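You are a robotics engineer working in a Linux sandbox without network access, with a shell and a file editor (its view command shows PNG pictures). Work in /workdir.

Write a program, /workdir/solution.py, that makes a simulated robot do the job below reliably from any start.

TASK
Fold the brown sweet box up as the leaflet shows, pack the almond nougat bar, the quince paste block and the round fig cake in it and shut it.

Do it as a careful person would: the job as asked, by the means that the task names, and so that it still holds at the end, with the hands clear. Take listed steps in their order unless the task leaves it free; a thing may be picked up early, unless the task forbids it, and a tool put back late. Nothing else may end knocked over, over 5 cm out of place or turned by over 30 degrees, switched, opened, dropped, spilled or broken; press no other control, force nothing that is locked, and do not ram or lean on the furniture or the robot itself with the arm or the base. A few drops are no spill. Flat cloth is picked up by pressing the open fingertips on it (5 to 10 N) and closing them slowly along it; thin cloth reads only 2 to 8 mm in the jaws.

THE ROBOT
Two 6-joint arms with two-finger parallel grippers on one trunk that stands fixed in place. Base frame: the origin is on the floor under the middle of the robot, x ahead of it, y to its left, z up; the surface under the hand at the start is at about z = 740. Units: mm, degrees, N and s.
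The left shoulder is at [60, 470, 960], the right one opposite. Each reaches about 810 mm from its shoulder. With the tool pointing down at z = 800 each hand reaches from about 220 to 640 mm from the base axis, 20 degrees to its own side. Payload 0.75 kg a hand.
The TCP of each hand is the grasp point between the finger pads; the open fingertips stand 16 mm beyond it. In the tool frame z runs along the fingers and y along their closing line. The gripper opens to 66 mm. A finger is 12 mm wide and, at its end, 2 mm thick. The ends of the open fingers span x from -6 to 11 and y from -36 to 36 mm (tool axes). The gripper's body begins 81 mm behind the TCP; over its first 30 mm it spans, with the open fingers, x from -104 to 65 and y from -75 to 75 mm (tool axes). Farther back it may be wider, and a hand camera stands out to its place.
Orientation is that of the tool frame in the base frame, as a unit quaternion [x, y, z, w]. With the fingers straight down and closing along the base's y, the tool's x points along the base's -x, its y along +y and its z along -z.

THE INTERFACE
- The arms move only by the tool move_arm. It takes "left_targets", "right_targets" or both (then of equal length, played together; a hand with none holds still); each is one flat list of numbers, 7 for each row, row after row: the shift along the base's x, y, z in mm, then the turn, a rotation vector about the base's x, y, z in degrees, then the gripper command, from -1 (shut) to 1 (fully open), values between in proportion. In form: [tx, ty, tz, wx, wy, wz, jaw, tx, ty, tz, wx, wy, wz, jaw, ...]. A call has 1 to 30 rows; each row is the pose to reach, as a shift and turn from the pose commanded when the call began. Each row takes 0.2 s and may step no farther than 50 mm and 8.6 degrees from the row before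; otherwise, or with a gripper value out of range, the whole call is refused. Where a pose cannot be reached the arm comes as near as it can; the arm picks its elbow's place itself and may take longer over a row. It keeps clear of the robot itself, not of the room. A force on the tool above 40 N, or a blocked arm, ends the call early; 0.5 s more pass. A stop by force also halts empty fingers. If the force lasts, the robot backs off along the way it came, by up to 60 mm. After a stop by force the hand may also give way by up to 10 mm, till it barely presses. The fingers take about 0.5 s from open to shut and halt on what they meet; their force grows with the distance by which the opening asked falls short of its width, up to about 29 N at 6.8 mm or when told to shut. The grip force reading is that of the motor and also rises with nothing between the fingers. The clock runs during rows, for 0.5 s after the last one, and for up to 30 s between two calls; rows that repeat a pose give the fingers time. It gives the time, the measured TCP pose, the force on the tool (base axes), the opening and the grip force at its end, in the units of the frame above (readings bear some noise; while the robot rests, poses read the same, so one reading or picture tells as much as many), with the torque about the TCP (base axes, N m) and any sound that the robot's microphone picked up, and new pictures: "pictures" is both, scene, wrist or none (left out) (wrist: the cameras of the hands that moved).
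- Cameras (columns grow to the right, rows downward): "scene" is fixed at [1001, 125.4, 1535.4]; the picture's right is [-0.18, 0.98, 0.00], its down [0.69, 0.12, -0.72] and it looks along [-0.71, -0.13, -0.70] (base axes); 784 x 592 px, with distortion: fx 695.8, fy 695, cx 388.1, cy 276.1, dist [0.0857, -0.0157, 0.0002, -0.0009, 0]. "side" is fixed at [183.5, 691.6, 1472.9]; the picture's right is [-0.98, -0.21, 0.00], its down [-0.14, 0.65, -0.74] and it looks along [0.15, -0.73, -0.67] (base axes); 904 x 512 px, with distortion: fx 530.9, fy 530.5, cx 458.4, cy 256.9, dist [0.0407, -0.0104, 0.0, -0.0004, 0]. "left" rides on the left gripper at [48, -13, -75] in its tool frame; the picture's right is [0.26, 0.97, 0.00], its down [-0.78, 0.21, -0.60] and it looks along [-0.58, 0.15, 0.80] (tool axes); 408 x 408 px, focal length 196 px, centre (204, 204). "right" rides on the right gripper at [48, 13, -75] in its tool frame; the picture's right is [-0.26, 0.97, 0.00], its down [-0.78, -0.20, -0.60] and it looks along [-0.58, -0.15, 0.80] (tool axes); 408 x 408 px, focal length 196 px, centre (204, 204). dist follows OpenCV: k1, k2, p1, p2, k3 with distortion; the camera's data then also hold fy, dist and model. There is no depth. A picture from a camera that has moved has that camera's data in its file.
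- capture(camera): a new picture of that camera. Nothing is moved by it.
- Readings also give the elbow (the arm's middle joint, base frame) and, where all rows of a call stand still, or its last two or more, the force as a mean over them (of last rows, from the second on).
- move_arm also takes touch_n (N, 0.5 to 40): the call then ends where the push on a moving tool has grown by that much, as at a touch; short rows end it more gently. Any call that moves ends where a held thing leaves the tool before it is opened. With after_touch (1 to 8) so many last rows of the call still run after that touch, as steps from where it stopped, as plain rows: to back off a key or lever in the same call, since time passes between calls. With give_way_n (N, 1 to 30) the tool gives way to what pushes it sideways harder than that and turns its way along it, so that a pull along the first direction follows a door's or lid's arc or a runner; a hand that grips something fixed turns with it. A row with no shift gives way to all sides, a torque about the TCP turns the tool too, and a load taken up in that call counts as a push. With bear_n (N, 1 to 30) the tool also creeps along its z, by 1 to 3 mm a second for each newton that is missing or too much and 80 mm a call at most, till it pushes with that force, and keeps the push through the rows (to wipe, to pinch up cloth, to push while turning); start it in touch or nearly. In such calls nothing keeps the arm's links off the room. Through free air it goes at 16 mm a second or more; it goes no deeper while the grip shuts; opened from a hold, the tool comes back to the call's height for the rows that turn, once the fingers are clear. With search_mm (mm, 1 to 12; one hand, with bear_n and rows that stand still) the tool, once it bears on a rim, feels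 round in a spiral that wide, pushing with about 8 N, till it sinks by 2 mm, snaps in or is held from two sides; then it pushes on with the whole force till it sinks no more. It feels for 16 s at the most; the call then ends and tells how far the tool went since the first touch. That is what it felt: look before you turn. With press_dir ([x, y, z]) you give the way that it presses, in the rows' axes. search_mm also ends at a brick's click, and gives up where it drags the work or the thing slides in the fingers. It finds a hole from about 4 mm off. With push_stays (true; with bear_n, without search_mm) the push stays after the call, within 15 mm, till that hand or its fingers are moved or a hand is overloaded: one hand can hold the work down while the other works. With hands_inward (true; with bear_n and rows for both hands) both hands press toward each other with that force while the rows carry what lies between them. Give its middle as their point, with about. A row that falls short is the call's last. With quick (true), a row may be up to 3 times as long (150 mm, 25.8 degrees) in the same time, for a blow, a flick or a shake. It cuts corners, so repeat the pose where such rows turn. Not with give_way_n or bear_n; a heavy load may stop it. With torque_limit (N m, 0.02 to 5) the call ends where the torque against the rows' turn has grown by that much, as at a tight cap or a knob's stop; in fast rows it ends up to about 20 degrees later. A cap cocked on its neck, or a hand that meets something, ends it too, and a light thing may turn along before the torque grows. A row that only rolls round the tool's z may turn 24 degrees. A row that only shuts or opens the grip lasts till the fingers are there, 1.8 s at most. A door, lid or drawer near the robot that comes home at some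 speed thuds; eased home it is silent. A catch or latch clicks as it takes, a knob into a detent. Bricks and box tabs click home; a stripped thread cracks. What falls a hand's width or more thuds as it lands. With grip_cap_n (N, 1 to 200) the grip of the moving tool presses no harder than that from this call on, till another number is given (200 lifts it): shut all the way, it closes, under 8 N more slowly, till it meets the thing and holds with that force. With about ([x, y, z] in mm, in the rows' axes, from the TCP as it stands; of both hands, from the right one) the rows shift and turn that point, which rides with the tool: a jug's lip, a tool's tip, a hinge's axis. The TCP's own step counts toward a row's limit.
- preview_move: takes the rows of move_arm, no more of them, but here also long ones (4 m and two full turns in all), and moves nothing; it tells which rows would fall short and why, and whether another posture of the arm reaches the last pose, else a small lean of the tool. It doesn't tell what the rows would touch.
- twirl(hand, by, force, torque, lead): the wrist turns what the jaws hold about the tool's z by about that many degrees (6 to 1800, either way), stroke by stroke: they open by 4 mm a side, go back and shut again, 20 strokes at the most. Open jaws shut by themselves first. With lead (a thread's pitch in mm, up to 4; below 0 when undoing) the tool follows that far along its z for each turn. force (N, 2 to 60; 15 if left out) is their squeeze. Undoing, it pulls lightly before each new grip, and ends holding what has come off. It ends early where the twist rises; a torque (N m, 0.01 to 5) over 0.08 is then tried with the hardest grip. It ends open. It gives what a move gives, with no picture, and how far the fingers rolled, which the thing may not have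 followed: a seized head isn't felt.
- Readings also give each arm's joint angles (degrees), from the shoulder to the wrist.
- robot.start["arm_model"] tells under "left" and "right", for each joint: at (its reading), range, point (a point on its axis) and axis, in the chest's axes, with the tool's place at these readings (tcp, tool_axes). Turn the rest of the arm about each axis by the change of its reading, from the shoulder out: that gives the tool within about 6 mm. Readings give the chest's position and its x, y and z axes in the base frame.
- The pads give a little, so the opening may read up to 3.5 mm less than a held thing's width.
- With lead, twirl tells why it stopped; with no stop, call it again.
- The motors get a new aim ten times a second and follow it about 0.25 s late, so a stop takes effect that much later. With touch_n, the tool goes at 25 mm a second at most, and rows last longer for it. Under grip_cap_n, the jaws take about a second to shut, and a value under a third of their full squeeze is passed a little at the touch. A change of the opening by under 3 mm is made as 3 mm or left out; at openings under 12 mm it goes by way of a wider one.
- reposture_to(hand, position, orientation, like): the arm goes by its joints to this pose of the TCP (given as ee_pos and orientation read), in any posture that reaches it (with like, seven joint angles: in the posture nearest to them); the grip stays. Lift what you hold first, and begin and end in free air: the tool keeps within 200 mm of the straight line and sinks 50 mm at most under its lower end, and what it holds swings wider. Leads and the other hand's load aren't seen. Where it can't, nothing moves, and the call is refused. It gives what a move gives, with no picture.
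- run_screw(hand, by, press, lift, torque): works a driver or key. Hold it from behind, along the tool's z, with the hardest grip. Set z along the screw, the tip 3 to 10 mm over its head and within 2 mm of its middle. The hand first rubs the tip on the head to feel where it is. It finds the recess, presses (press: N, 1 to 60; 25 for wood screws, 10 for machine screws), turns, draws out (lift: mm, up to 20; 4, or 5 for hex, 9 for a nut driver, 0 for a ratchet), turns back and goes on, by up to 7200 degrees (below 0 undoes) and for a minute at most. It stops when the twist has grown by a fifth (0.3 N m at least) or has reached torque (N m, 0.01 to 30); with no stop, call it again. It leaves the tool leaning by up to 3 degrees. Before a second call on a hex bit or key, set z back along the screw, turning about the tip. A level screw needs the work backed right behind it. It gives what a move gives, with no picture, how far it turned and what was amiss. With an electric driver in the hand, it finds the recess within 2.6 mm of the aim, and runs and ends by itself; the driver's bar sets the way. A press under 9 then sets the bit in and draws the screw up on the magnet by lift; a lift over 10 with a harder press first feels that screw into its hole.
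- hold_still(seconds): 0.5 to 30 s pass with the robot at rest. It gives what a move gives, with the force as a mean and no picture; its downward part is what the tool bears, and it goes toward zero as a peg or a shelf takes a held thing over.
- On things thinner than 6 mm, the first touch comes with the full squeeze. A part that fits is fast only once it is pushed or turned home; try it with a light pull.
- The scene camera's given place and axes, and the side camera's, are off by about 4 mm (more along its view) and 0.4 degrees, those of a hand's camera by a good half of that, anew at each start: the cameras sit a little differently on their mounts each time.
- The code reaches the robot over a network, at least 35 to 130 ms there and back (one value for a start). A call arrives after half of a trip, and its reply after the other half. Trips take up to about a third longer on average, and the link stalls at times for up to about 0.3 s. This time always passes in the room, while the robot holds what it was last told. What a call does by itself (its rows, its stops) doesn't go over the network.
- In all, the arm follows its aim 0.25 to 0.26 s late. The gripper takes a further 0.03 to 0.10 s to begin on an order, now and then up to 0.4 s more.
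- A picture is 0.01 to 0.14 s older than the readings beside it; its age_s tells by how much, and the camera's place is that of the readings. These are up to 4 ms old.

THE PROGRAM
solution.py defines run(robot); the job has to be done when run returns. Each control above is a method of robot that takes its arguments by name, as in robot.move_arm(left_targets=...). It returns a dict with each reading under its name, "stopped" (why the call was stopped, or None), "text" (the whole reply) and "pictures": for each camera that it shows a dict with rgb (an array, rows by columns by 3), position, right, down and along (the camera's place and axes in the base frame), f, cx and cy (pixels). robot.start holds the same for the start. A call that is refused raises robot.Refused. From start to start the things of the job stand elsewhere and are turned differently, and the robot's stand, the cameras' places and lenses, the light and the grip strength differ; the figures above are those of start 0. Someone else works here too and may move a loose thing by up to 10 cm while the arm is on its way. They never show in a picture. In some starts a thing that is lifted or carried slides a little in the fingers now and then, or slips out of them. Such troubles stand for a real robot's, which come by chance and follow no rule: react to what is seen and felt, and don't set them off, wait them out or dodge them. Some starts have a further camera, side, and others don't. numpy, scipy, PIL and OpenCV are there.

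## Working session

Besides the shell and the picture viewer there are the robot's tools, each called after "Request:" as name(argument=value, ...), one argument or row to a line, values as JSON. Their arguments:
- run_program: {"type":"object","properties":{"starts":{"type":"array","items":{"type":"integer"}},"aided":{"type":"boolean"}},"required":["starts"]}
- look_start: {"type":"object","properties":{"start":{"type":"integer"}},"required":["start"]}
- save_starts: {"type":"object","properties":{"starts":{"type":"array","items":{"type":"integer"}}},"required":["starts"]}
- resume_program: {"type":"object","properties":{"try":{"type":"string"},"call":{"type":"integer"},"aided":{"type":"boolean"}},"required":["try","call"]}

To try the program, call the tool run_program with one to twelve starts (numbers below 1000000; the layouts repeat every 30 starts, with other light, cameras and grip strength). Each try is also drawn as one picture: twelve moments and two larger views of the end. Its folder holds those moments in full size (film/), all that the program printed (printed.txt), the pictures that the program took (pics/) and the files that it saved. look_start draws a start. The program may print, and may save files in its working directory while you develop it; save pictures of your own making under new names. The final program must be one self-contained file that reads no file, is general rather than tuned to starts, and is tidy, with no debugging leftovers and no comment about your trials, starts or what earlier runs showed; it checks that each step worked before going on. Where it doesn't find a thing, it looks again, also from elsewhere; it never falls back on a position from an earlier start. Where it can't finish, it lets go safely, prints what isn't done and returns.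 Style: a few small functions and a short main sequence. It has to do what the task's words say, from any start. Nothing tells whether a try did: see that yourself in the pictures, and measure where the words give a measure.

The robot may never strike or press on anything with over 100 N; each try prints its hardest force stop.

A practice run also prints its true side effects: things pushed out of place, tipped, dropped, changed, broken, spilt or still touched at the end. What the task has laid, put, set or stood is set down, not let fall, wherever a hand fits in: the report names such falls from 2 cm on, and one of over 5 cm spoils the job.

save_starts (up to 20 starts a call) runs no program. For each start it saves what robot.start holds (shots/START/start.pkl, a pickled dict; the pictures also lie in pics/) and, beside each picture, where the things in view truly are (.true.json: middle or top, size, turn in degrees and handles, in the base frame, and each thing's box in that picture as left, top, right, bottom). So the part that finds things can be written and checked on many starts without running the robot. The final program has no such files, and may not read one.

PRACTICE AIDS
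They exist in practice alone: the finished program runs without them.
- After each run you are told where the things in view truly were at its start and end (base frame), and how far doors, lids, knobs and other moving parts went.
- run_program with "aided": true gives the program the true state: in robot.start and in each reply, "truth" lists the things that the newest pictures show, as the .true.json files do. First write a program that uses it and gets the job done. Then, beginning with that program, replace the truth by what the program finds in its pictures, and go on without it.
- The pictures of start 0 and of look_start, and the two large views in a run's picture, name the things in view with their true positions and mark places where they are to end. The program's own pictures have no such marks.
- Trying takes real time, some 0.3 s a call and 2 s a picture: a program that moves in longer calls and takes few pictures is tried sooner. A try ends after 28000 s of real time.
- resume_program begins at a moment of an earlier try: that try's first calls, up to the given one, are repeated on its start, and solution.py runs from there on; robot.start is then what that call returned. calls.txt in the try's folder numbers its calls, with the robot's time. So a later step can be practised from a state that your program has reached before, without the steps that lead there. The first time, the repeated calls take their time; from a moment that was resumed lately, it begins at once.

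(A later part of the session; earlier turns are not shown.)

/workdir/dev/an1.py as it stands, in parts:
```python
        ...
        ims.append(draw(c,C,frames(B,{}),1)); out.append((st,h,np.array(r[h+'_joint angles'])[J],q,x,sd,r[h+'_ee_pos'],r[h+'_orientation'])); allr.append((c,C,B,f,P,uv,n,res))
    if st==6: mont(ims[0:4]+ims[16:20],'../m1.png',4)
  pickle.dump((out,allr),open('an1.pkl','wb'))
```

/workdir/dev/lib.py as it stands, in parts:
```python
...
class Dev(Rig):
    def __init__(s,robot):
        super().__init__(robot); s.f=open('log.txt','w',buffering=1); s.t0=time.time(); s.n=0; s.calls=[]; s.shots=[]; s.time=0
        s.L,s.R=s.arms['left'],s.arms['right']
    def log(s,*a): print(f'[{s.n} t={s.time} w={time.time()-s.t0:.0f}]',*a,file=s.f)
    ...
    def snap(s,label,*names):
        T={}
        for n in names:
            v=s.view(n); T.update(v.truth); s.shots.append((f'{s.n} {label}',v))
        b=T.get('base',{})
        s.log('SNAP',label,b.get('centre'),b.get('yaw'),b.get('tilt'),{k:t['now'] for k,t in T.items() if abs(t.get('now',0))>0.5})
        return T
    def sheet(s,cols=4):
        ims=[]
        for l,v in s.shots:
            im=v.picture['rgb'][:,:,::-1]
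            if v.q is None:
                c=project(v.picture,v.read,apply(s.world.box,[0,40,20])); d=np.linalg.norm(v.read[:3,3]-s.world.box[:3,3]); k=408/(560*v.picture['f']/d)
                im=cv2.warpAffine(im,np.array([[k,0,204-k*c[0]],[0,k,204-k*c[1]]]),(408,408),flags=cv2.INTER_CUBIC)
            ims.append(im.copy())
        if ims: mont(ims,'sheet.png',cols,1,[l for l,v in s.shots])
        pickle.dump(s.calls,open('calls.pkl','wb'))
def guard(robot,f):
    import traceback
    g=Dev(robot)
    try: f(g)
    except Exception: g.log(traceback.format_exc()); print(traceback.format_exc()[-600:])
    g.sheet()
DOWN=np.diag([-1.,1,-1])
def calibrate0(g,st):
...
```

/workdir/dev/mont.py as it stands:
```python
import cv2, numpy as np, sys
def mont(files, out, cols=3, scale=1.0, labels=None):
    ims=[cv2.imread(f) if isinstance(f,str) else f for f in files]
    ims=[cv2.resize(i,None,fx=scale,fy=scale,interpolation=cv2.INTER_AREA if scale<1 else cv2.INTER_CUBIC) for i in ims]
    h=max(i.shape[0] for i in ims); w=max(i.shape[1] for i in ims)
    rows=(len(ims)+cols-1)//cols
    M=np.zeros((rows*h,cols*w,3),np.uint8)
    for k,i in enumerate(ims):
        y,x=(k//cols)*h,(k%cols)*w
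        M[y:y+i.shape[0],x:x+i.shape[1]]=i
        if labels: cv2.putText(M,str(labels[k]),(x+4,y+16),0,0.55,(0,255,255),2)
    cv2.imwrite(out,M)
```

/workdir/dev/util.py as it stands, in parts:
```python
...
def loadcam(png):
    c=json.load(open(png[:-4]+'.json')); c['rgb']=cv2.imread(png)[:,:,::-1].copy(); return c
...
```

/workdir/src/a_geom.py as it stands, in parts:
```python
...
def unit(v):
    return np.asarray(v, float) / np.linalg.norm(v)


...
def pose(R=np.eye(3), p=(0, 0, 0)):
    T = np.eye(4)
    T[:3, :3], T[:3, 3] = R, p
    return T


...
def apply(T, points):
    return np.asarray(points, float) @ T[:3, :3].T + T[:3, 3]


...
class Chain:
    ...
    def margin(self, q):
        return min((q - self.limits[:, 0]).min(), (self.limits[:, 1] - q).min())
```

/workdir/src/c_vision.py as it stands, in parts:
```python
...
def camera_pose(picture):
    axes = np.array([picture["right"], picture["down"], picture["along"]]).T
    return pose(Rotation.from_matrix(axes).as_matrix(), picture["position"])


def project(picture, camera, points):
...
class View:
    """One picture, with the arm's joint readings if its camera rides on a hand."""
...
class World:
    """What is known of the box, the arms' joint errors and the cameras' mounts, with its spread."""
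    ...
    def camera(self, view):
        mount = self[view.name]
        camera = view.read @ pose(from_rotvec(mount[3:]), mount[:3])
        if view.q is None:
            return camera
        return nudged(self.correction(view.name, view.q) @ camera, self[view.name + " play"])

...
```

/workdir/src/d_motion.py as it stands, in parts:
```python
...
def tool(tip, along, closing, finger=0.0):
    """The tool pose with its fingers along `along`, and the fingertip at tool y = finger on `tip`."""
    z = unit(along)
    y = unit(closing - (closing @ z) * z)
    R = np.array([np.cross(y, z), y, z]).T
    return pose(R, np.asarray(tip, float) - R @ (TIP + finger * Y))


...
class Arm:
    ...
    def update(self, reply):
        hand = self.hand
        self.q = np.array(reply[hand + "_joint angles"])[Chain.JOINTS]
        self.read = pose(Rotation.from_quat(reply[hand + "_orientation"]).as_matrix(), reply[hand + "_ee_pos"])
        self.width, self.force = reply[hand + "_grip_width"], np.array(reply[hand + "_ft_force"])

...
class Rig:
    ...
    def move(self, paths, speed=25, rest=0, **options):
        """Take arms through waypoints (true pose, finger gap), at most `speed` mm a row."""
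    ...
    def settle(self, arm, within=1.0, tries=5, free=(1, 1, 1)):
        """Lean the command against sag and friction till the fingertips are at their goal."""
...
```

```bash
cd /workdir; cut -c1-220 runs/006_start6/log.txt | tail -22
```

```text
[13 t=22.5 w=22]   r 15 tip [ -20.8 -113.5   87.9] miss [-1.6 -1.2  4.8  0.8  1.5 -0.1] bias [0. 0. 0.] w 66.1 F [ 0.4 -0.5  1.1]  
[15 t=25.4 w=26]   r 9 tip [-107.7 -100.6   80.3] miss [-1.6  0.6  5.3  0.7  0.3  0.2] bias [0. 0. 0.] w 66.1 F [ 0.1 -0.5  1.4]  
[17 t=28.7 w=29]   r 11 tip [-55.7 -82.8  86.9] miss [-3.3 -7.6 -7.6 -1.   0.5 -0.1] bias [0. 0. 0.] w 66.1 F [-0.4 -1.3 -0.7]  
[19 t=30.8 w=32]   r 5 tip [-125.1 -259.4  141.7] miss [-4.7  1.9 -0.8  0.1  0.3 -0.4] bias [0. 0. 0.] w 66.1 F [ 2.4  2.2 -1.4]  
[19 t=30.8 w=32] box [365.7   6.7 741.5   0.   -0.   17.2] err [-5.3  1.9  0.   0.  -0.  -0.3] [('left', array([-0.5, -0.3,  0.5,  2.3,  0.4, -3.2]), array([-0.4,  0.5,  1.1, -0. ,  0.1,  0.1])), ('right', array([-0.7,  
[20 t=34.4 w=35]   r 15 tip [-60.1 -65.6  92.4] miss [-2.4 -6.2 -0.1 -2.2  0.   0.2] bias [0. 0. 0.] w 66.1 F [-1.8 -3.8  1. ]  
[21 t=37.9 w=37]   l 14 tip [ -2.5 113.  161.2] miss [-0.2  3.9  2.7  1.8 -0.6  0.1] bias [0. 0. 0.] w 66.1 F [-0.5  0.8  0.4]  
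[22 t=39.3 w=38]   l 4 tip [-15.3  77.5 117.2] miss [-1.8  6.2 -1.3  2.3 -0.   0.7] bias [0. 0. 0.] w 66.1 F [-2.4  1.2  1. ]  
[23 t=39.3 w=39] SNAP 0 66 None None None {}
[24 t=41.0 w=40]   r 3 tip [-60.1 -65.1  92.4] miss [-2.5 -5.8 -0.1 -2.   0.   0.1] bias [0. 0. 0.] w 0.0 F [-2.4 -3.5  0.6]  
[25 t=41.0 w=41] SNAP 0 0 None None None {}
[26 t=43.7 w=43]   r 9 tip [-59.9 -63.1  90.7] miss [-1.2 -3.1 -1.7 -1.2 -0.5 -0.3] bias [0. 0. 0.] w 66.1 F [1.3 1.8 1.4]  
[27 t=43.7 w=43] SNAP 45 66 None None None {}
[28 t=46.2 w=45]   r 9 tip [-63.7 -64.5  86.6] miss [-3.7 -3.8 -5.8 -1.  -0.1 -0.2] bias [0. 0. 0.] w 66.1 F [ 0.3  0.  -0.7]  
[29 t=46.2 w=46] SNAP 90 66 None None None {}
[30 t=48.0 w=47]   r 3 tip [-63.2 -63.8  86.7] miss [-3.4 -3.  -5.8 -0.7 -0.2 -0.2] bias [0. 0. 0.] w 0.0 F [ 1.3  1.5 -1.5]  
[31 t=48.0 w=48] SNAP 90 0 None None None {}
[32 t=50.6 w=50]   r 9 tip [-64.  -66.1  86.8] miss [-4.2 -3.6 -5.7 -0.1  1.  -0.1] bias [0. 0. 0.] w 66.1 F [ 0.4  1.  -1.2]  
[33 t=50.6 w=50] SNAP 135 66 None None None {}
[34 t=53.1 w=52]   r 9 tip [-63.8 -68.3  88.3] miss [-5.1 -5.  -4.2 -0.4  1.9 -0.2] bias [0. 0. 0.] w 66.1 F [-0.2 -0.3 -0.3]  
[35 t=53.1 w=53] SNAP 180 66 None None None {}
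[36 t=53.1 w=53] SNAP own None None None {}
```

View /workdir/runs/006_start6/sheet.png

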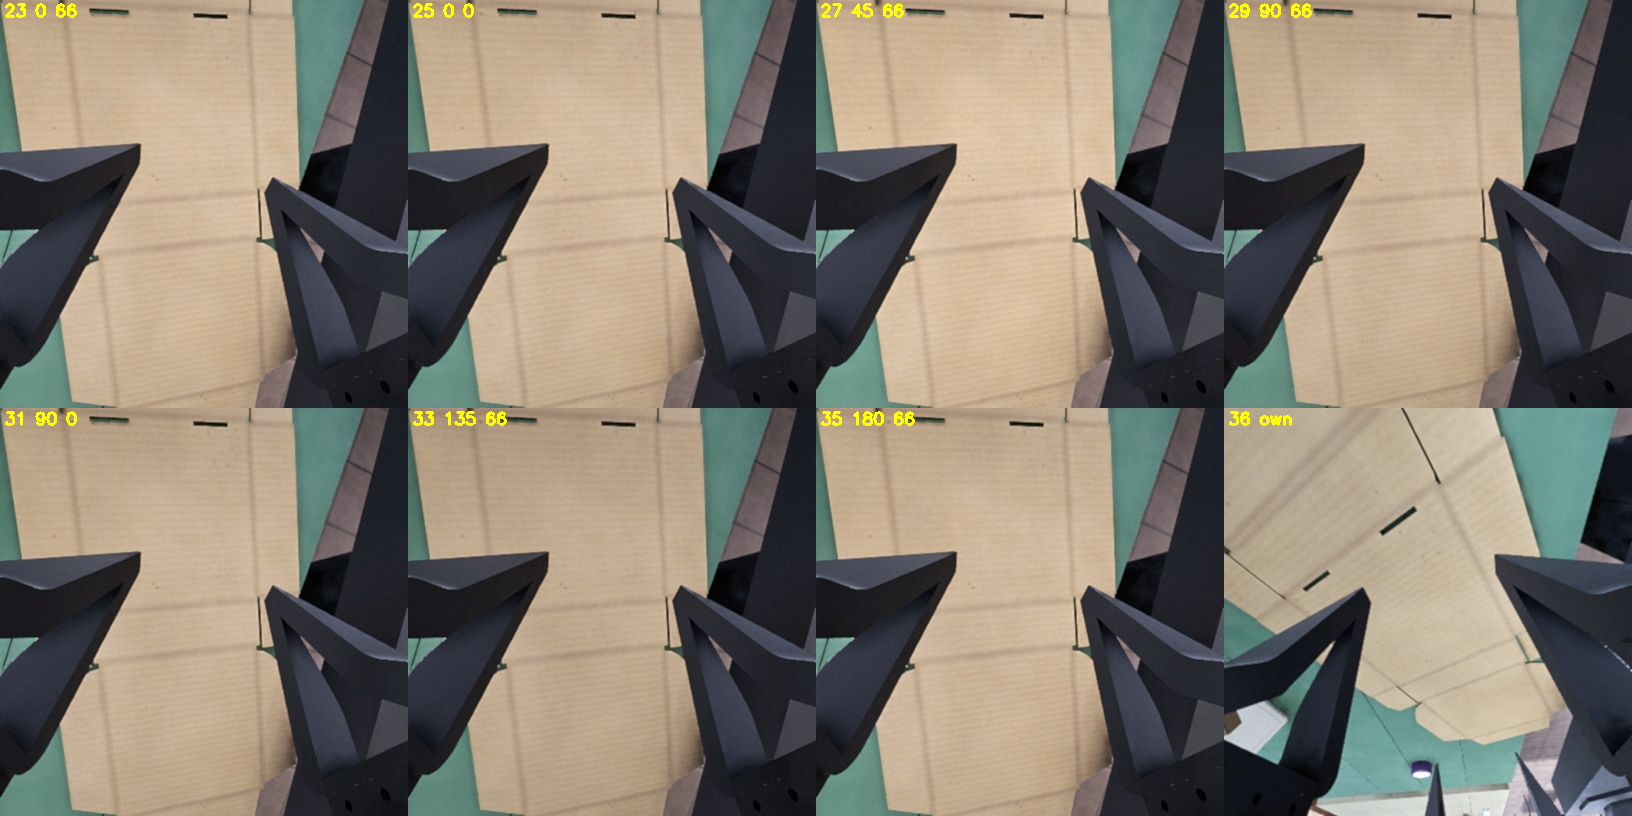

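```bash
cd /workdir; python3 - <<'E'
s=open('dev/lib.py').read()
s=s.replace('''    def __init__(s,robot):
        super().__init__(robot); s.f=open('log.txt','w',buffering=1); s.t0=time.time(); s.n=0; s.calls=[]; s.shots=[]; s.time=0
''','''    def __init__(s,robot,resume=None):
        if resume:
            s.__dict__.update(pickle.load(open(resume,'rb'))); s.robot=robot
        else: super().__init__(robot); s.n=0
        s.f=open('log.txt','w',buffering=1); s.t0=time.time(); s.calls=[]; s.shots=[]; s.time=0
''')
s=s.replace('''    def sheet(s''','''    def mark(s,name):
        pickle.dump({k:v for k,v in s.__dict__.items() if k not in('robot','f','calls','shots')},open(name+'.pkl','wb')); s.log('MARK',name,'call',s.n)
    def sheet(s''').replace("def guard(robot,f):","def guard(robot,f,resume=None):").replace("g=Dev(robot)","g=Dev(robot,resume)")
open('dev/lib.py','w').write(s)
E
cat > solution.py <<'E'
import sys; sys.path.insert(0,'/workdir/dev')
from lib import *
def main(g):
    calibrate0(g,6); g.mark('cal')
    L,R=g.L,g.R; w=g.world
    for roll in(0,90,135):
        g.go(R,pose(rot(Z,roll-90)@DOWN,[330,-30,830]),66,speed=45,rest=2)
        if roll==0: 
            g.go(L,tool([330,110,880],unit([0,-1,-1.4]),X),66,speed=40)
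            g.go(L,tool([330,90,830],unit([0,-1,-1.0]),X),66,speed=40,rest=2)
        g.snap(f'{roll}','left')
    B=w.box
    g.move({L:[(B@tool([0,60,60],[0,-.7,-1],X),0)],R:[(B@tool([-150,-40,60],[.25,0,-1],-X,16),30)]},speed=40)
    g.go(L,B@tool([0,60,12],[0,-.7,-1],X)); g.settle(L)
    g.go(L,B@tool([0,60,-10],[0,-.7,-1],X),speed=8,rest=2)
    def at(x,z): return B@tool([x,-40,z],[.25,0,-1],-X,16)
    g.go(R,at(-153,10)); g.settle(R); g.snap('pre','right')
    g.go(R,at(-153,-6),speed=6,rest=1); g.mark('down')
    g.go(R,at(-135,-4),speed=4,rest=1); g.snap('push','right','side')
    for a in(10,25,50,90,130):
        r=44; g.go(R,at(-91.5-r*np.cos(np.radians(a)),r*np.sin(np.radians(a))),speed=6,rest=1); g.snap(f'a{a}','right','side')
    g.go(R,at(-91,90),speed=10,rest=3); g.snap('rel','right','side')
def run(robot): guard(robot,main)
E
```

```text
(no output)
```

Request:
run_program(
  starts=[6],
  aided=true,
)

```text
start 6: the program ran to its end; ended at 76 s after 64 calls; force stops 0; side effects: sweet box is still touched; picture: runs/007_start6/film.png
truly, at the start (base frame, mm): brown sweet box middle [371.0, 5.0, 741.0], turned 17.0 degrees; almond nougat bar middle [253.0, -414.0, 750.0], turned -140.0 degrees; brown sweet box inside top [371.0, 6.0, 743.0], turned 17.0 degrees; quince paste block middle [533.0, -410.0, 751.0], turned 126.0 degrees; round fig cake middle [490.0, 460.0, 751.0], turned -57.0 degrees; brown sweet box back wall middle [334.0, 122.0, 741.0], turned to -0.0 degrees (shut 90.0, open 0.0); brown sweet box left back ear middle [222.0, 86.0, 741.0], turned to 0.0 degrees (shut 90.0, open 0.0); brown sweet box right back ear middle [447.0, 157.0, 741.0], turned to 0.0 degrees (shut 90.0, open 0.0); brown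 sweet box lid middle [298.0, 235.0, 741.0], turned to 0.0 degrees (shut 90.0, open 0.0); brown sweet box left side middle [258.0, -31.0, 741.0], turned to 0.0 degrees (shut 90.0, open 0.0); brown sweet box right side middle [484.0, 40.0, 741.0], turned to 0.0 degrees (shut 90.0, open 0.0); brown sweet box left lid wing middle [195.0, 206.0, 741.0], turned to 0.0 degrees (shut 90.0, open 0.0); brown sweet box right lid wing middle [400.0, 271.0, 741.0], turned to 0.0 degrees (shut 90.0, open 0.0); brown sweet box inner wall middle [426.0, -169.0, 741.0], turned to -0.0 degrees (shut 90.0, open 0.0); brown sweet box wall top middle [417.0, -141.0, 741.0], turned to -0.0 degrees (shut 90.0, open 0.0); brown sweet box left front ear middle [295.0, -148.0, 741.0], turned to -0.0 degrees (shut 90.0, open 0.0)
truly, at the end (base frame, mm): brown sweet box middle [373.0, 1.0, 741.0], turned 18.0 degrees; almond nougat bar middle [253.0, -414.0, 750.0], turned -140.0 degrees; brown sweet box inside top [373.0, 2.0, 743.0], turned 18.0 degrees; quince paste block middle [533.0, -410.0, 751.0], turned 126.0 degrees; round fig cake middle [490.0, 460.0, 751.0], turned -57.0 degrees; brown sweet box back wall middle [336.0, 118.0, 742.0], turned to 0.0 degrees (shut 90.0, open 0.0); brown sweet box right back ear middle [449.0, 153.0, 742.0], turned to 0.0 degrees (shut 90.0, open 0.0); brown sweet box left back ear middle [224.0, 82.0, 742.0], turned to 0.0 degrees (shut 90.0, open 0.0); brown sweet box right side middle [486.0, 36.0, 742.0], turned to 0.0 degrees (shut 90.0, open 0.0); brown sweet box left side middle [261.0, -35.0, 742.0], turned to 0.0 degrees (shut 90.0, open 0.0); brown sweet box left front ear middle [298.0, -152.0, 742.0], turned to 0.0 degrees (shut 90.0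, open 0.0); brown sweet box front wall middle [410.0, -117.0, 741.0], turned to -0.0 degrees (shut 90.0, open 0.0); brown sweet box lid middle [301.0, 231.0, 742.0], turned to -0.0 degrees (shut 90.0, open 0.0); brown sweet box wall top middle [419.0, -145.0, 742.0], turned to 0.0 degrees (shut 90.0, open 0.0); brown sweet box right lid wing middle [403.0, 267.0, 742.0], turned to 0.0 degrees (shut 90.0, open 0.0); brown sweet box inner wall middle [428.0, -173.0, 742.0], turned to -0.0 degrees (shut 90.0, open 0.0)
truly, parts that move: brown sweet box back wall turns from 90 (shut) to 0 (open) degrees: -0 at the start, -0 to -0 on the way, 0 at the end; brown sweet box left back ear turns from 90 (shut) to 0 (open) degrees: 0 at the start, 0 to 0 on the way, 0 at the end; brown sweet box right back ear turns from 90 (shut) to 0 (open) degrees: 0 at the start, 0 to 0 on the way, 0 at the end; brown sweet box lid turns from 90 (shut) to 0 (open) degrees: 0 at the start, 0 to 0 on the way, -0 at the end; brown sweet box left side turns from 90 (shut) to 0 (open) degrees: 0 at the start, 0 to 0 on the way, 0 at the end; brown sweet box right side turns from 90 (shut) to 0 (open) degrees: 0 at the start, 0 to 0 on the way, 0 at the end; brown sweet box left lid wing turns from 90 (shut) to 0 (open) degrees: 0 at the start, 0 to 0 on the way, 0 at the end; brown sweet box right lid wing turns from 90 (shut) to 0 (open) degrees: 0 at the start, 0 to 0 on the way, 0 at the end
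```

```bash
cd /workdir; cut -c1-200 runs/007_start6/log.txt | tail -38 | grep -v SNAP
```

```text
[22 t=39.3 w=37]   l 4 tip [-11.6  88.5  93.9] miss [-1.6 -2.1  5.4 -0.6  1.1 -1.1] bias [0. 0. 0.] w 66.1 F [ 1.6 -0.7  0.9]  
[24 t=43.1 w=40]   r 15 tip [-51.7 -25.9  65.2] miss [-3.6 -3.2 -7.3 -0.6 -0.2 -0.1] bias [0. 0. 0.] w 66.1 F [ 0.8  2.3 -0.5]  
[26 t=45.7 w=42]   r 9 tip [-53.  -27.1  65.1] miss [-5.2 -3.  -7.4 -0.2  0.8 -0. ] bias [0. 0. 0.] w 66.1 F [1.  1.8 0.6]  
[28 t=48.5 w=45]   l 10 tip [-1.8 66.8 61.8] miss [-3.7  5.9  1.8 -0.4  1.7 -0.6] bias [0. 0. 0.] w 0.0 F [-1.5  3.4  0.3]  
[28 t=48.5 w=45]   r 10 tip [-136.6  -45.7   57.9] miss [-0.3 -6.1 -6.  -0.8  2.3 -0.6] bias [0. 0. 0.] w 30.1 F [ 1.3  3.2 -1.6]  
[29 t=49.5 w=46]   l 2 tip [ 0.4 65.5 16.4] miss [-1.2  5.4  4.4 -0.7  1.  -0.4] bias [0. 0. 0.] w 0.0 F [0.2 1.1 1.1]  
[30 t=50.4 w=46]   l 1 tip [-1.5 62.9  9.4] miss [-2.3  2.3 -2.6  0.2  0.8 -0.6] bias [ 1.2 -5.4 -4.4] w 0.0 F [-1.1  2.7  1.7]  
[31 t=51.2 w=47]   l 1 tip [ 0.3 60.7 10.6] miss [ 0.1  0.8 -1.4  0.1  0.8 -0.1] bias [ 3.5 -7.7 -1.8] w 0.0 F [-2.5  3.1  0.6]  
[32 t=52.0 w=48]   l 1 tip [-0.5 59.2 11.2] miss [-0.2 -1.  -0.8  0.3  0.3  0.1] bias [ 3.5 -8.5 -0.3] w 0.0 F [-1.5  2.   1.4]  
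[33 t=52.8 w=48]   l 1 tip [-0.5 59.1 11.2] miss [-0.2 -1.1 -0.8  0.3  0.3 -0. ] bias [ 3.7 -7.6  0.5] w 0.0 F [-1.4  0.5  1.2]  
[34 t=53.6 w=49]   l 1 tip [ 1.  56.5 12.9] miss [ 2.  -3.   0.9 -0.4 -0.4 -0.1] bias [ 3.9 -6.5  1.3] w 0.0 F [ 1.4 -2.5 -0.6]  
[35 t=55.3 w=51]   l 5 tip [ 2.2 53.8  3.7] miss [ 3.9 -5.3 13.7 -1.2 -0.9  0.3] bias [ 3.9 -6.5  1.3] w 0.0 F [-3.9  7.6 14.9]  
[36 t=56.5 w=53]   r 3 tip [-138.8  -42.    26.4] miss [-0.7 -2.3 12.5  0.3  1.6  0.2] bias [0. 0. 0.] w 30.1 F [ 0.5 -0.1  1.9]  ["right hand out of reach, approached as far as the arm can: row 3 (ro
[37 t=57.3 w=54]   r 1 tip [-138.9  -42.2   25.9] miss [-0.7 -2.5 12.   0.3  1.6  0.1] bias [  0.7   2.3 -12.5] w 30.1 F [1.2 1.1 1.4]  ["right hand out of reach, approached as far as the arm can: row
[38 t=58.1 w=56]   r 1 tip [-138.9  -42.2   25.9] miss [-0.7 -2.5 12.   0.3  1.6  0.1] bias [  1.4   4.9 -24.5] w 30.1 F [ 1.3 -0.2  1.9]  ["right hand out of reach, approached as far as the arm can: 
[39 t=59.0 w=57]   r 1 tip [-138.9  -42.2   25.9] miss [-0.7 -2.5 12.   0.3  1.6  0.1] bias [  2.1   7.4 -36.5] w 30.1 F [0.  0.7 1. ]  ["right hand out of reach, approached as far as the arm can: row
[40 t=59.8 w=58]   r 1 tip [-138.9  -42.2   25.9] miss [-0.7 -2.5 12.   0.3  1.6  0.1] bias [  2.7  10.  -48.5] w 30.1 F [0.2 0.5 1.2]  ["right hand out of reach, approached as far as the arm can: row
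[41 t=60.6 w=59]   r 1 tip [-138.9  -42.2   25.9] miss [-0.7 -2.5 12.   0.3  1.6  0.1] bias [  3.4  12.5 -60.5] w 30.1 F [-0.3  0.9  2.2]  ["right hand out of reach, approached as far as the arm can: 
[43 t=61.6 w=61]   r 4 tip [-138.9  -42.2   25.9] miss [-0.7 -2.5 28.   0.3  1.6  0.1] bias [  3.4  12.5 -60.5] w 30.1 F [0.3 0.1 0.9]  ["right hand out of reach, approached as far as the arm can: row
[43 t=61.6 w=61] MARK down call 43
[44 t=63.5 w=63]   r 6 tip [-125.7  -44.    24. ] miss [-4.8 -5.7 24.1 -0.2  1.5  0.3] bias [  3.4  12.5 -60.5] w 30.1 F [-1.7 -2.9  1.3]  
[47 t=65.0 w=67]   r 3 tip [-128.3  -47.7   24.6] miss [ -6.3 -10.   13.   -1.5   2.    0.4] bias [  3.4  12.5 -60.5] w 30.1 F [-0.7  0.  -1.9]  
[50 t=66.5 w=70]   r 3 tip [-125.2  -46.    35.8] miss [-7.2 -8.5 13.3 -1.4  2.3  0.5] bias [  3.4  12.5 -60.5] w 30.1 F [-0.6 -0.4 -2.9]  
[53 t=68.5 w=74]   r 5 tip [-111.4  -46.1   50.4] miss [-5.1 -8.  12.8 -1.3  2.1  0.7] bias [  3.4  12.5 -60.5] w 30.1 F [-1.2 -0.9 -3.9]  
[56 t=70.8 w=79]   r 7 tip [-81.7 -43.3  70.6] miss [-4.5 -4.8 22.7 -0.2  1.4  0.5] bias [  3.4  12.5 -60.5] w 30.1 F [-1.1 -2.5 -0.9]  
[59 t=73.2 w=83]   r 7 tip [-53.6 -42.5  60.6] miss [-4.9 -4.1 23.  -0.   1.5  0.4] bias [  3.4  12.5 -60.5] w 30.1 F [-1.  -3.7  0.2]  
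[62 t=76.1 w=89]   r 10 tip [-76.  -43.1 109.3] miss [ 0.4 -3.1 15.4 -1.   1.7  0.7] bias [  3.4  12.5 -60.5] w 30.1 F [ 2.2  3.1 -1.7]  
```

View /workdir/runs/007_start6/sheet.png

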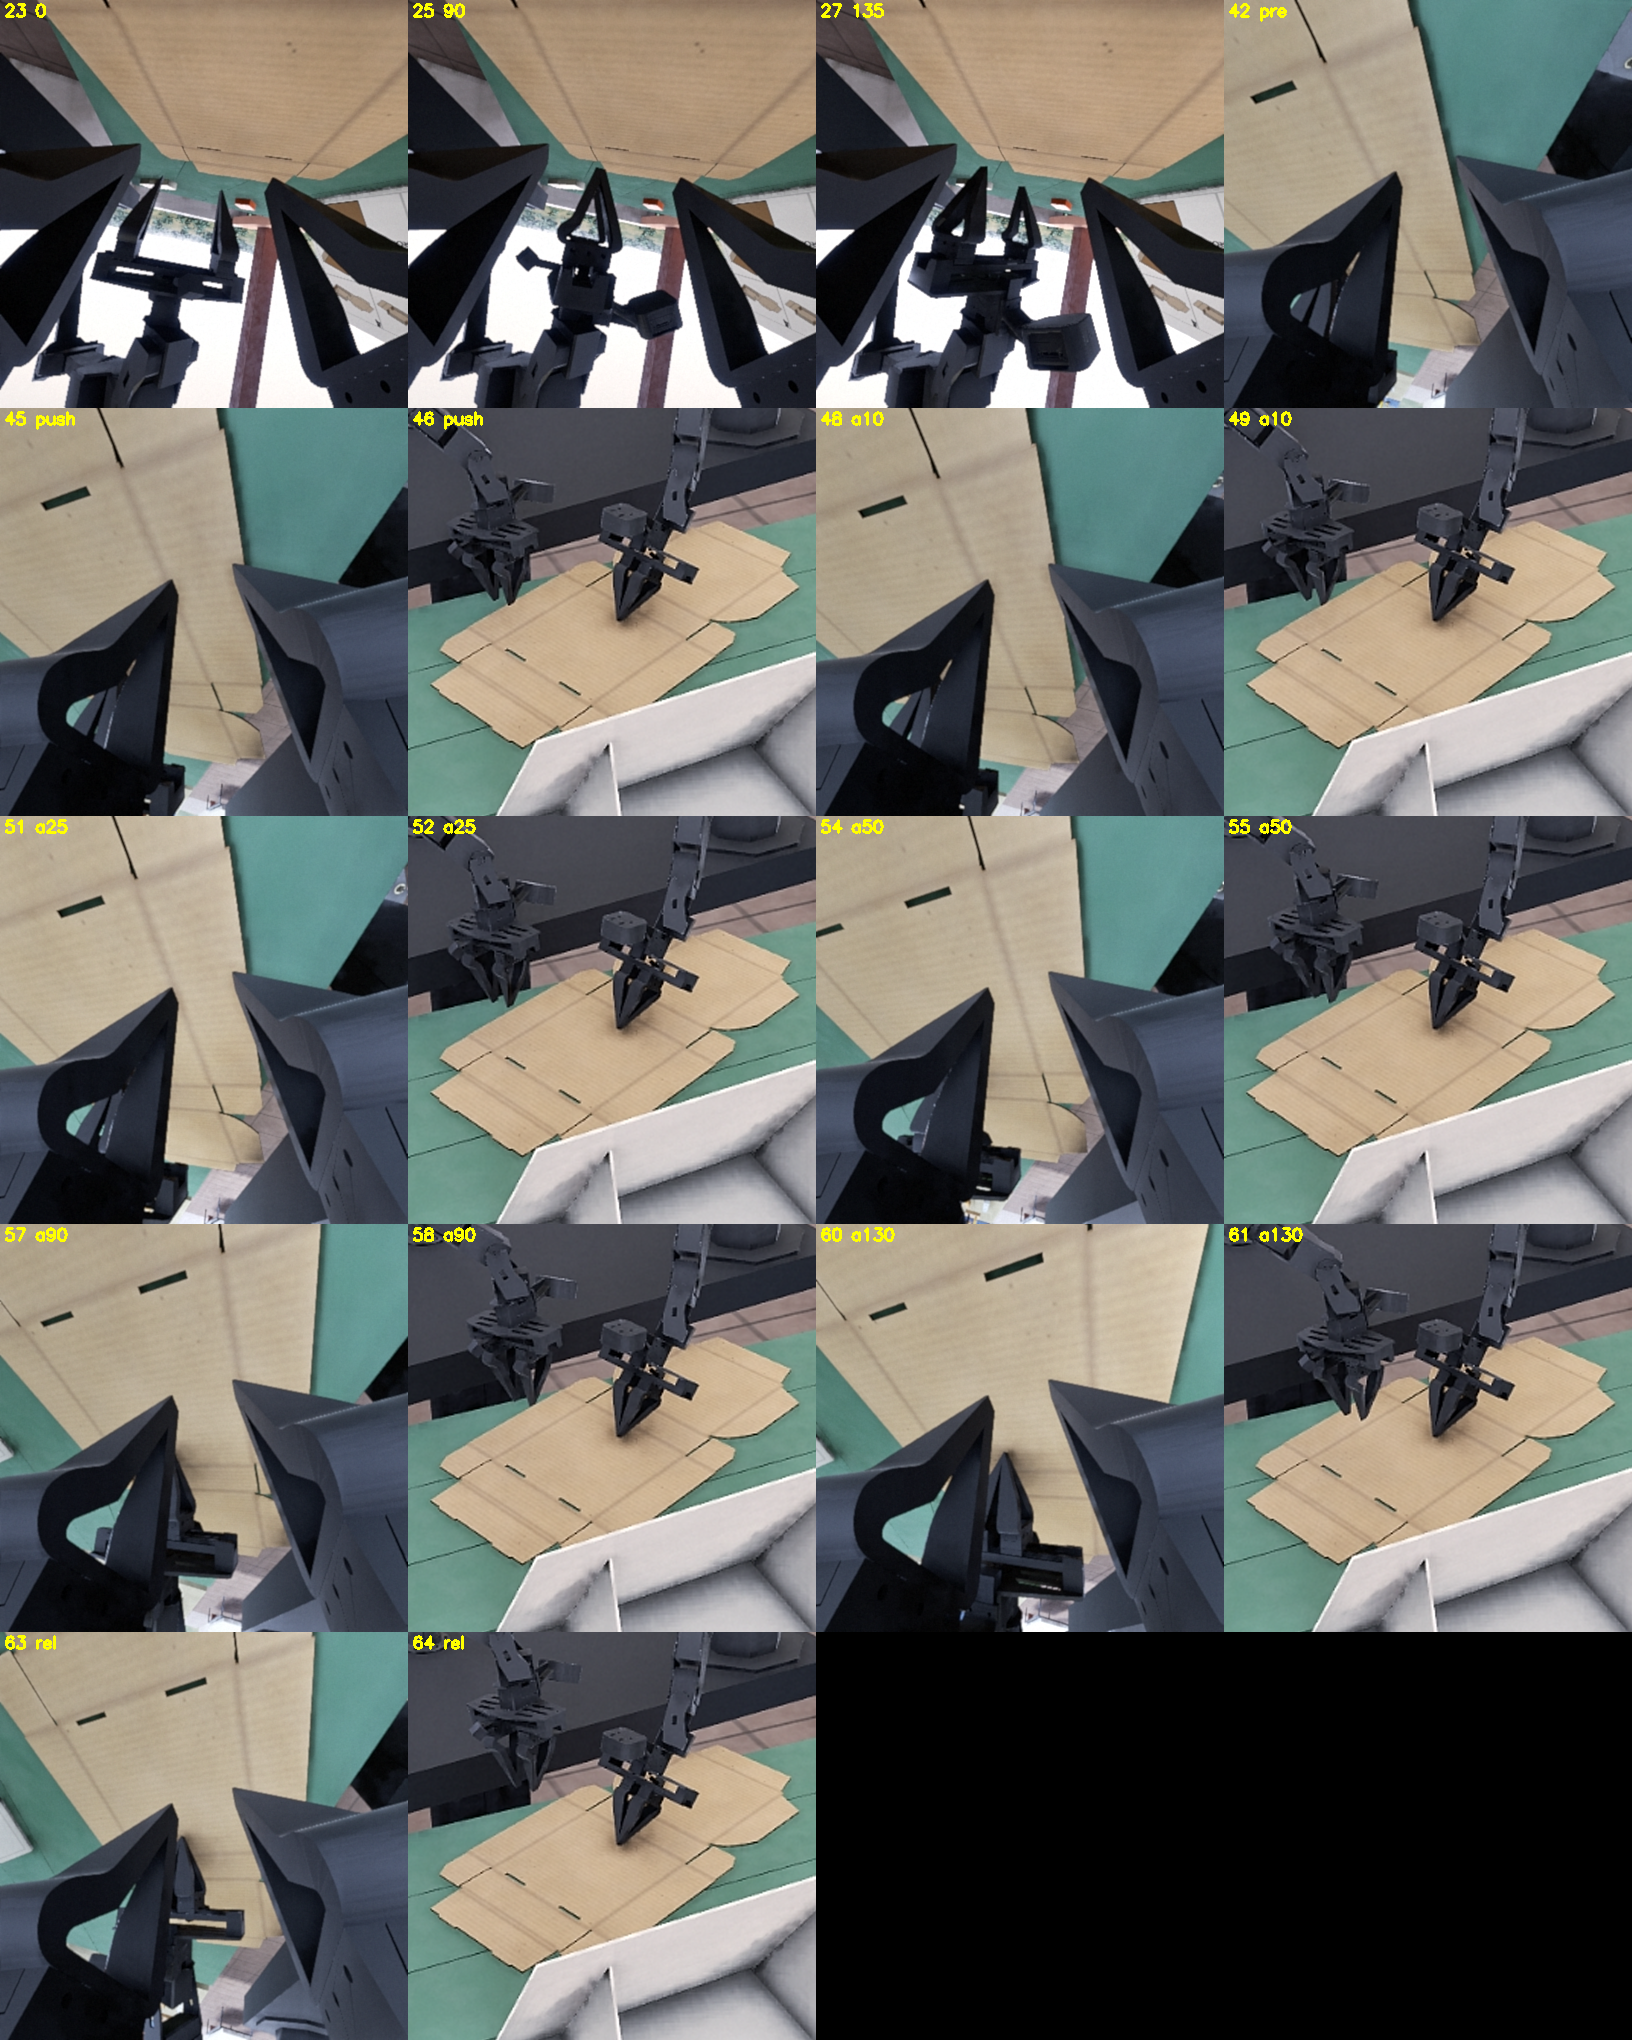

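```bash
cd /workdir; grep -m1 -o "right hand out.*" runs/007_start6/log.txt; cd dev; cat > an4.py <<'E'
from lib import *
st=pickle.load(open('../runs/007_start6/cal.pkl','rb')); w=st['world']
ims=[]
for n,(u,v) in((23,(Y,Z)),(25,(X,Z))):
    name,pic,q,tr,(x,cov,arms)=pickle.load(open(f'../runs/007_start6/v{n:04d}_left.pkl','rb')); w.x=x
    V=View(name,pic,q); C=w.camera(V); T=arms['right'][0]; e=apply(inv(T),C[:3,3]); print(e)
    s=3; A,Bz=np.meshgrid(np.arange(-120,120,1/s),np.arange(-200,30,1/s))
    off=np.array([0,0,0]) if n==23 else np.array([0,np.sign(e[1])*20,0])
    uv=project(pic,C,apply(T,A[...,None]*u+Bz[...,None]*v+off)).astype(np.float32)
    im=cv2.remap(np.clip((pic['rgb'][:,:,::-1]/255.)**.55*255,0,255).astype(np.uint8),uv[...,0],uv[...,1],cv2.INTER_CUBIC)
    for a in range(-120,120,20): cv2.line(im,((a+120)*s,0),((a+120)*s,1000),(0,0,255) if a==0 else (0,200,0),1); cv2.putText(im,str(a),((a+120)*s,12),0,.4,(0,0,255))
    for a in range(-200,30,20): cv2.line(im,(0,(a+200)*s),(1000,(a+200)*s),(0,0,255) if a==0 else (0,200,0),1); cv2.putText(im,str(a),(0,(a+200)*s),0,.4,(0,0,255))
    ims.append(im)
mont(ims,'../m1.png',2)
# platform corners from start 1 scene
from util import loadcam
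for i,pts in((1,[(42,265),(708,150)]),(7,[(50,200),(748,190)])):
    c=loadcam(f'../shots/{i}/pics/000_scene.png'); C=camera_pose(c)
    for p in pts:
        d=C[:3,:3]@[*cv2.undistortPoints(np.array([[p]],float),np.array([[c['f'],0,c['cx']],[0,c['fy'],c['cy']],[0,0,1]]),np.array(c['dist']))[0,0],1]
        print(i,C[:3,3]+d*(833-C[2,3])/d[2])
E
python3 an4.py
```

```text
right hand out of reach, approached as far as the arm can: row 3 (row 3: the arm would meet the robot's body; short by 7.0 mm and 0.0 degrees)"]
[217.9  -9.9 -46. ]
[  9.  216.2 -46.7]
1 [ 184.9 -597.2  833. ]
1 [188.1 592.7 833. ]
7 [ 194.3 -654.4  833. ]
7 [175.1 604.4 833. ]
```

View /workdir/m1.png

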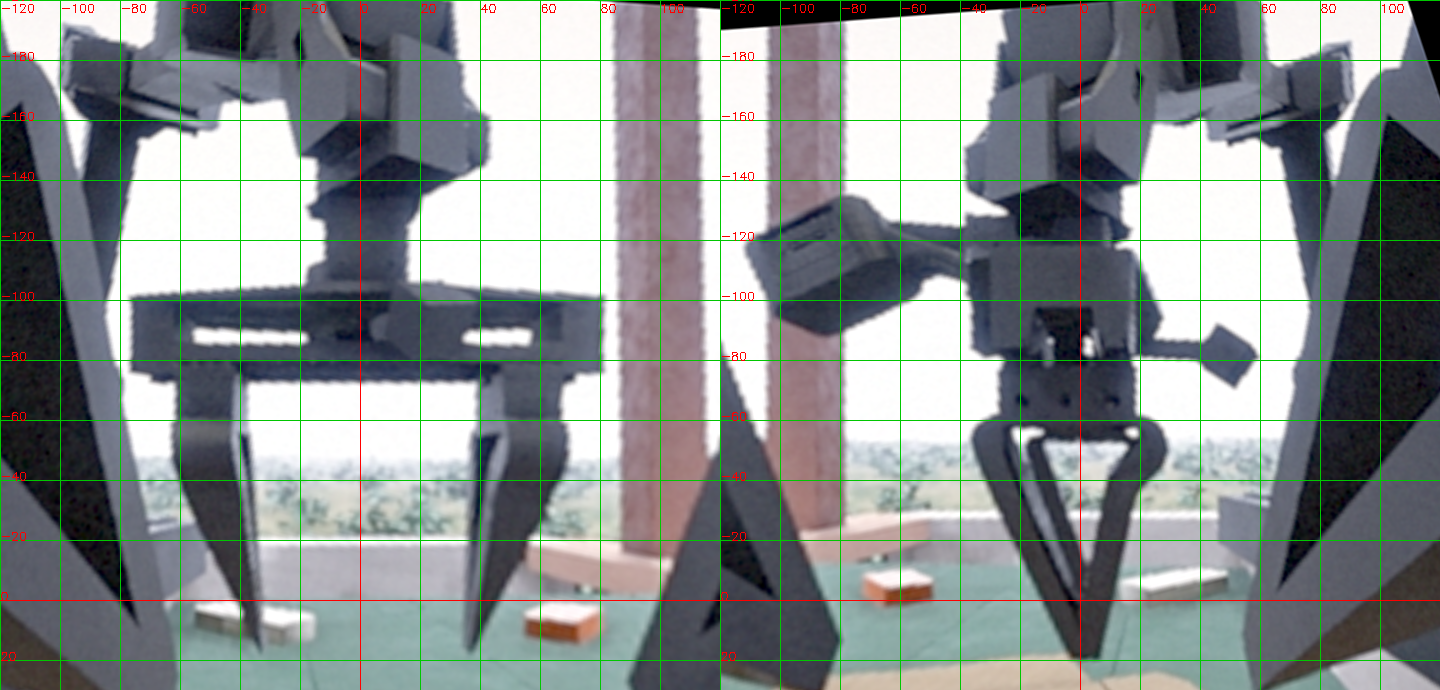

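```bash
cd /workdir
cat > solution.py <<'E'
import sys; sys.path.insert(0,'/workdir/dev')
from lib import *
def main(g):
    L,R=g.L,g.R; w=g.world
    B=w.box
    def at(x,z): return B@tool([x,-60,z],[-.25,.7,-1],-X,-16)
    g.move({L:[(B@tool([-20,70,60],[0,-.7,-1],X),0)],R:[(at(153,60),30)]},speed=40)
    g.go(L,B@tool([-20,70,-8],[0,-.7,-1],X),speed=12,rest=2)
    g.go(R,at(153,12)); g.settle(R,2,2); 
    g.go(R,at(153,-6),speed=6,rest=1); g.mark('down')
    g.go(R,at(135,-4),speed=4,rest=1); g.snap('push','right')
    for a in(10,25,50,90,130):
        r=44; g.go(R,at(91.5+r*np.cos(np.radians(a)),r*np.sin(np.radians(a))),speed=6,rest=1); g.snap(f'a{a}','right')
    g.go(R,at(91,90),speed=10,rest=3); g.snap('rel','right','side')
def run(robot): guard(robot,main,'/workdir/runs/007_start6/cal.pkl')
E
```

```text
(no output)
```

Request:
resume_program(
  try="007_start6",
  call=19,
  aided=true,
)

```text
start 6: the program ran to its end; ended at 31 s after 0 calls; force stops 0; side effects: none; picture: runs/008_start6/film.png
truly, at the start (base frame, mm): brown sweet box middle [371.0, 5.0, 741.0], turned 17.0 degrees; almond nougat bar middle [253.0, -414.0, 750.0], turned -140.0 degrees; brown sweet box inside top [371.0, 6.0, 743.0], turned 17.0 degrees; quince paste block middle [533.0, -410.0, 751.0], turned 126.0 degrees; round fig cake middle [490.0, 460.0, 751.0], turned -57.0 degrees; brown sweet box back wall middle [334.0, 122.0, 741.0], turned to -0.0 degrees (shut 90.0, open 0.0); brown sweet box left back ear middle [222.0, 86.0, 741.0], turned to 0.0 degrees (shut 90.0, open 0.0); brown sweet box right back ear middle [447.0, 157.0, 741.0], turned to 0.0 degrees (shut 90.0, open 0.0); brown sweet box lid middle [298.0, 235.0, 741.0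], turned to 0.0 degrees (shut 90.0, open 0.0); brown sweet box left side middle [258.0, -31.0, 741.0], turned to 0.0 degrees (shut 90.0, open 0.0); brown sweet box right side middle [484.0, 40.0, 741.0], turned to 0.0 degrees (shut 90.0, open 0.0); brown sweet box left lid wing middle [195.0, 206.0, 741.0], turned to 0.0 degrees (shut 90.0, open 0.0); brown sweet box right lid wing middle [400.0, 271.0, 741.0], turned to 0.0 degrees (shut 90.0, open 0.0); brown sweet box inner wall middle [426.0, -169.0, 741.0], turned to -0.0 degrees (shut 90.0, open 0.0); brown sweet box wall top middle [417.0, -141.0, 741.0], turned to -0.0 degrees (shut 90.0, open 0.0); brown sweet box left front ear middle [295.0, -148.0, 741.0], turned to -0.0 degrees (shut 90.0, open 0.0)
truly, at the end (base frame, mm): brown sweet box middle [371.0, 5.0, 741.0], turned 17.0 degrees; almond nougat bar middle [253.0, -414.0, 750.0], turned -140.0 degrees; brown sweet box inside top [371.0, 6.0, 743.0], turned 17.0 degrees; quince paste block middle [533.0, -410.0, 751.0], turned 126.0 degrees; round fig cake middle [490.0, 460.0, 751.0], turned -57.0 degrees; brown sweet box lid middle [298.0, 235.0, 741.0], turned to 0.0 degrees (shut 90.0, open 0.0); brown sweet box right lid wing middle [400.0, 271.0, 741.0], turned to 0.0 degrees (shut 90.0, open 0.0); brown sweet box lid flap middle [264.0, 343.0, 741.0], turned to 0.0 degrees (shut 90.0, open 0.0); brown sweet box left front ear middle [295.0, -148.0, 741.0], turned to -0.0 degrees (shut 90.0, open 0.0); brown sweet box inner wall middle [426.0, -169.0, 741.0], turned to -0.0 degrees (shut 90.0, open 0.0); brown sweet box left lid wing middle [195.0, 206.0, 741.0], turned to 0.0 degrees (shut 90.0, open 0.0); brown sweet box back wall middle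 [334.0, 122.0, 741.0], turned to -0.0 degrees (shut 90.0, open 0.0); brown sweet box wall top middle [417.0, -141.0, 741.0], turned to -0.0 degrees (shut 90.0, open 0.0); brown sweet box right back ear middle [447.0, 157.0, 741.0], turned to 0.0 degrees (shut 90.0, open 0.0); brown sweet box front wall middle [408.0, -113.0, 741.0], turned to -0.0 degrees (shut 90.0, open 0.0); brown sweet box left back ear middle [222.0, 86.0, 741.0], turned to 0.0 degrees (shut 90.0, open 0.0)
truly, parts that move: brown sweet box back wall turns from 90 (shut) to 0 (open) degrees: -0 at the start, -0 to -0 on the way, -0 at the end; brown sweet box left back ear turns from 90 (shut) to 0 (open) degrees: 0 at the start, 0 to 0 on the way, 0 at the end; brown sweet box right back ear turns from 90 (shut) to 0 (open) degrees: 0 at the start, 0 to 0 on the way, 0 at the end; brown sweet box lid turns from 90 (shut) to 0 (open) degrees: 0 at the start, 0 to 0 on the way, 0 at the end; brown sweet box left side turns from 90 (shut) to 0 (open) degrees: 0 at the start, 0 to 0 on the way, 0 at the end; brown sweet box right side turns from 90 (shut) to 0 (open) degrees: 0 at the start, 0 to 0 on the way, 0 at the end; brown sweet box left lid wing turns from 90 (shut) to 0 (open) degrees: 0 at the start, 0 to 0 on the way, 0 at the end; brown sweet box right lid wing turns from 90 (shut) to 0 (open) degrees: 0 at the start, 0 to 0 on the way, 0 at the end
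)
         ~^^^
  File "solution.py", line 7, in main
    g.move({L:[(B@tool([-20,70,60],[0,-.7,-1],X),0)],R:[(at(153,60),30)]},speed=40)
    ~~~~~~^^^^^^^^^^^^^^^^^^^^^^^^^^^^^^^^^^^^^^^^^^^^^^^^^^^^^^^^^^^^^^^^^^^^^^^^^
  File "/workdir/src/d_motion.py", line 81, in move
    rows[arm] += [(arm.command_for(between(A, B, share)), a + (b - a) * share)
                   ~~~~~~~~~~~~~~~^^^^^^^^^^^^^^^^^^^^^^
  File "/workdir/src/d_motion.py", line 56, in command_for
    raise Failed(f"the {self.hand} hand cannot reach {T[:3, 3].round()}")
lib.Failed: the right hand cannot reach [509. -33. 823.]
```

```bash
cd /workdir; cat >> dev/lib.py <<'E'
def _boxpts(x,y,z,n=3):
    return np.array(np.meshgrid(np.linspace(*x,n),np.linspace(*y,n),np.linspace(*z,n))).reshape(3,-1).T
def gripper_pts(gap,hand='right',n=10):
    F=[]
    for s in(1,-1):
        for z in np.r_[np.linspace(17,-42,2*n),-50,-60,-75]:
            k=min(17-z,59)/59; x0,x1=-4-28*k,8+19*k
            if z<-55: x0,x1=-27,18
            for x in np.linspace(x0,x1,5):
                for y in(gap/2+2*k,gap/2+2+27*k): F.append((x,s*y,z))
    s=1 if hand=='right' else -1
    body=np.r_[_boxpts((-36,22),(-76,76),(-103,-76),6),_boxpts((-110,-55),(-22,22),(-135,-90),4),_boxpts((40,60),(s*3,s*23),(-92,-70)),_boxpts((-35,30),(-35,35),(-230,-103),5)]
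    return np.array(F),body
def clearances(g,Ts):
    from scipy.spatial import cKDTree
    P={h:[apply(T,p) for p in gripper_pts(gap,h)] for h,(T,gap) in Ts.items()}; out={}
    for h,(F,Bd) in P.items():
        A=np.r_[F,Bd]; out[h[0]+'plat']=np.hypot(np.maximum(A[:,0]-185,0),np.maximum(np.maximum(A[:,2]-833,785-A[:,2]),0)).min(); out[h[0]+'table']=Bd[:,2].min()-740
    out['hands']=cKDTree(np.vstack(P['left'])).query(np.vstack(P['right']))[0].min()
    return out
class Dry(Dev):
    """no robot: checks reach and clearances"""
    def send(s,rows,**o):
        worst={}
        for k in range(len(list(rows.values())[0])):
            for a,r in rows.items():
                q=a.chain.ik(r[k][0],a.q); jump=np.abs(q-a.q).max(); a.q=q; a.commanded=a.read=r[k][0]; a.width=a.gap=r[k][1]
                worst[a.hand[0]+'lim']=min(worst.get(a.hand[0]+'lim',99),a.chain.margin(q)); worst[a.hand[0]+'q5']=min(worst.get(a.hand[0]+'q5',99),abs(q[4]))
            for n,v in clearances(s,{h:(a.true,a.gap) for h,a in s.arms.items()}).items(): worst[n]=min(worst.get(n,999),v)
        s.n+=1; bad={n:round(float(v)) for n,v in worst.items() if v<{'lim':5,'q5':12,'plat':30,'table':10,'ands':20}[n[1:]]}
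        if bad: print('dry',s.n,s.label,[(a.hand[0],apply(inv(s.world.box)@a.true,TIP).round().tolist()) for a in rows],bad)
        return {'stopped':None}
    label=''
    def view(s,name): s.n+=1; return None
    def snap(s,label,*names): s.n+=len(names); s.label=label; return {}
    def mark(s,name): s.label=name
    def log(s,*a): pass
def dry(f,st=None,resume=None):
    class Rb: start=pickle.load(open(f'/workdir/shots/{st or 0}/start.pkl','rb'))
    cwd=os.getcwd(); os.chdir('/tmp'); g=Dry(Rb,resume); os.chdir(cwd); World.observe=lambda *a,**k:None
    for a in g.arms.values(): a.q=a.aim_q; a.read=a.commanded; a.bias=a.bias*0
    f(g); print('dry ok',g.n)
E
cat > solution.py <<'E'
import sys; sys.path.insert(0,'/workdir/dev')
from lib import *
def main(g):
    calibrate0(g,19); g.mark('cal')
    L,R=g.L,g.R; w=g.world
    B=w.box
    def at(x,z): return B@tool([x,0,z],[-.25,.3,-1],-X,-16)
    g.move({L:[(B@tool([-30,75,60],[.2,-1,-1],X),0)],R:[(at(153,60),30)]},speed=40)
    g.go(L,B@tool([-30,75,-8],[.2,-1,-1],X),speed=12,rest=2)
    g.go(R,at(153,12)); g.settle(R,2,2); 
    g.go(R,at(153,-6),speed=6,rest=1); g.mark('down')
    g.go(R,at(135,-4),speed=4,rest=1); g.snap('push','right')
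    for a in(10,25,50,90,130):
        r=44; g.go(R,at(91.5+r*np.cos(np.radians(a)),r*np.sin(np.radians(a))),speed=6,rest=1); g.snap(f'a{a}','right')
    g.go(R,at(91,90),speed=10,rest=3); g.snap('rel','right','side')
def run(robot): guard(robot,main)
if __name__=='__main__': dry(main,19)
E
python3 solution.py
```

```text
dry ok 38
```

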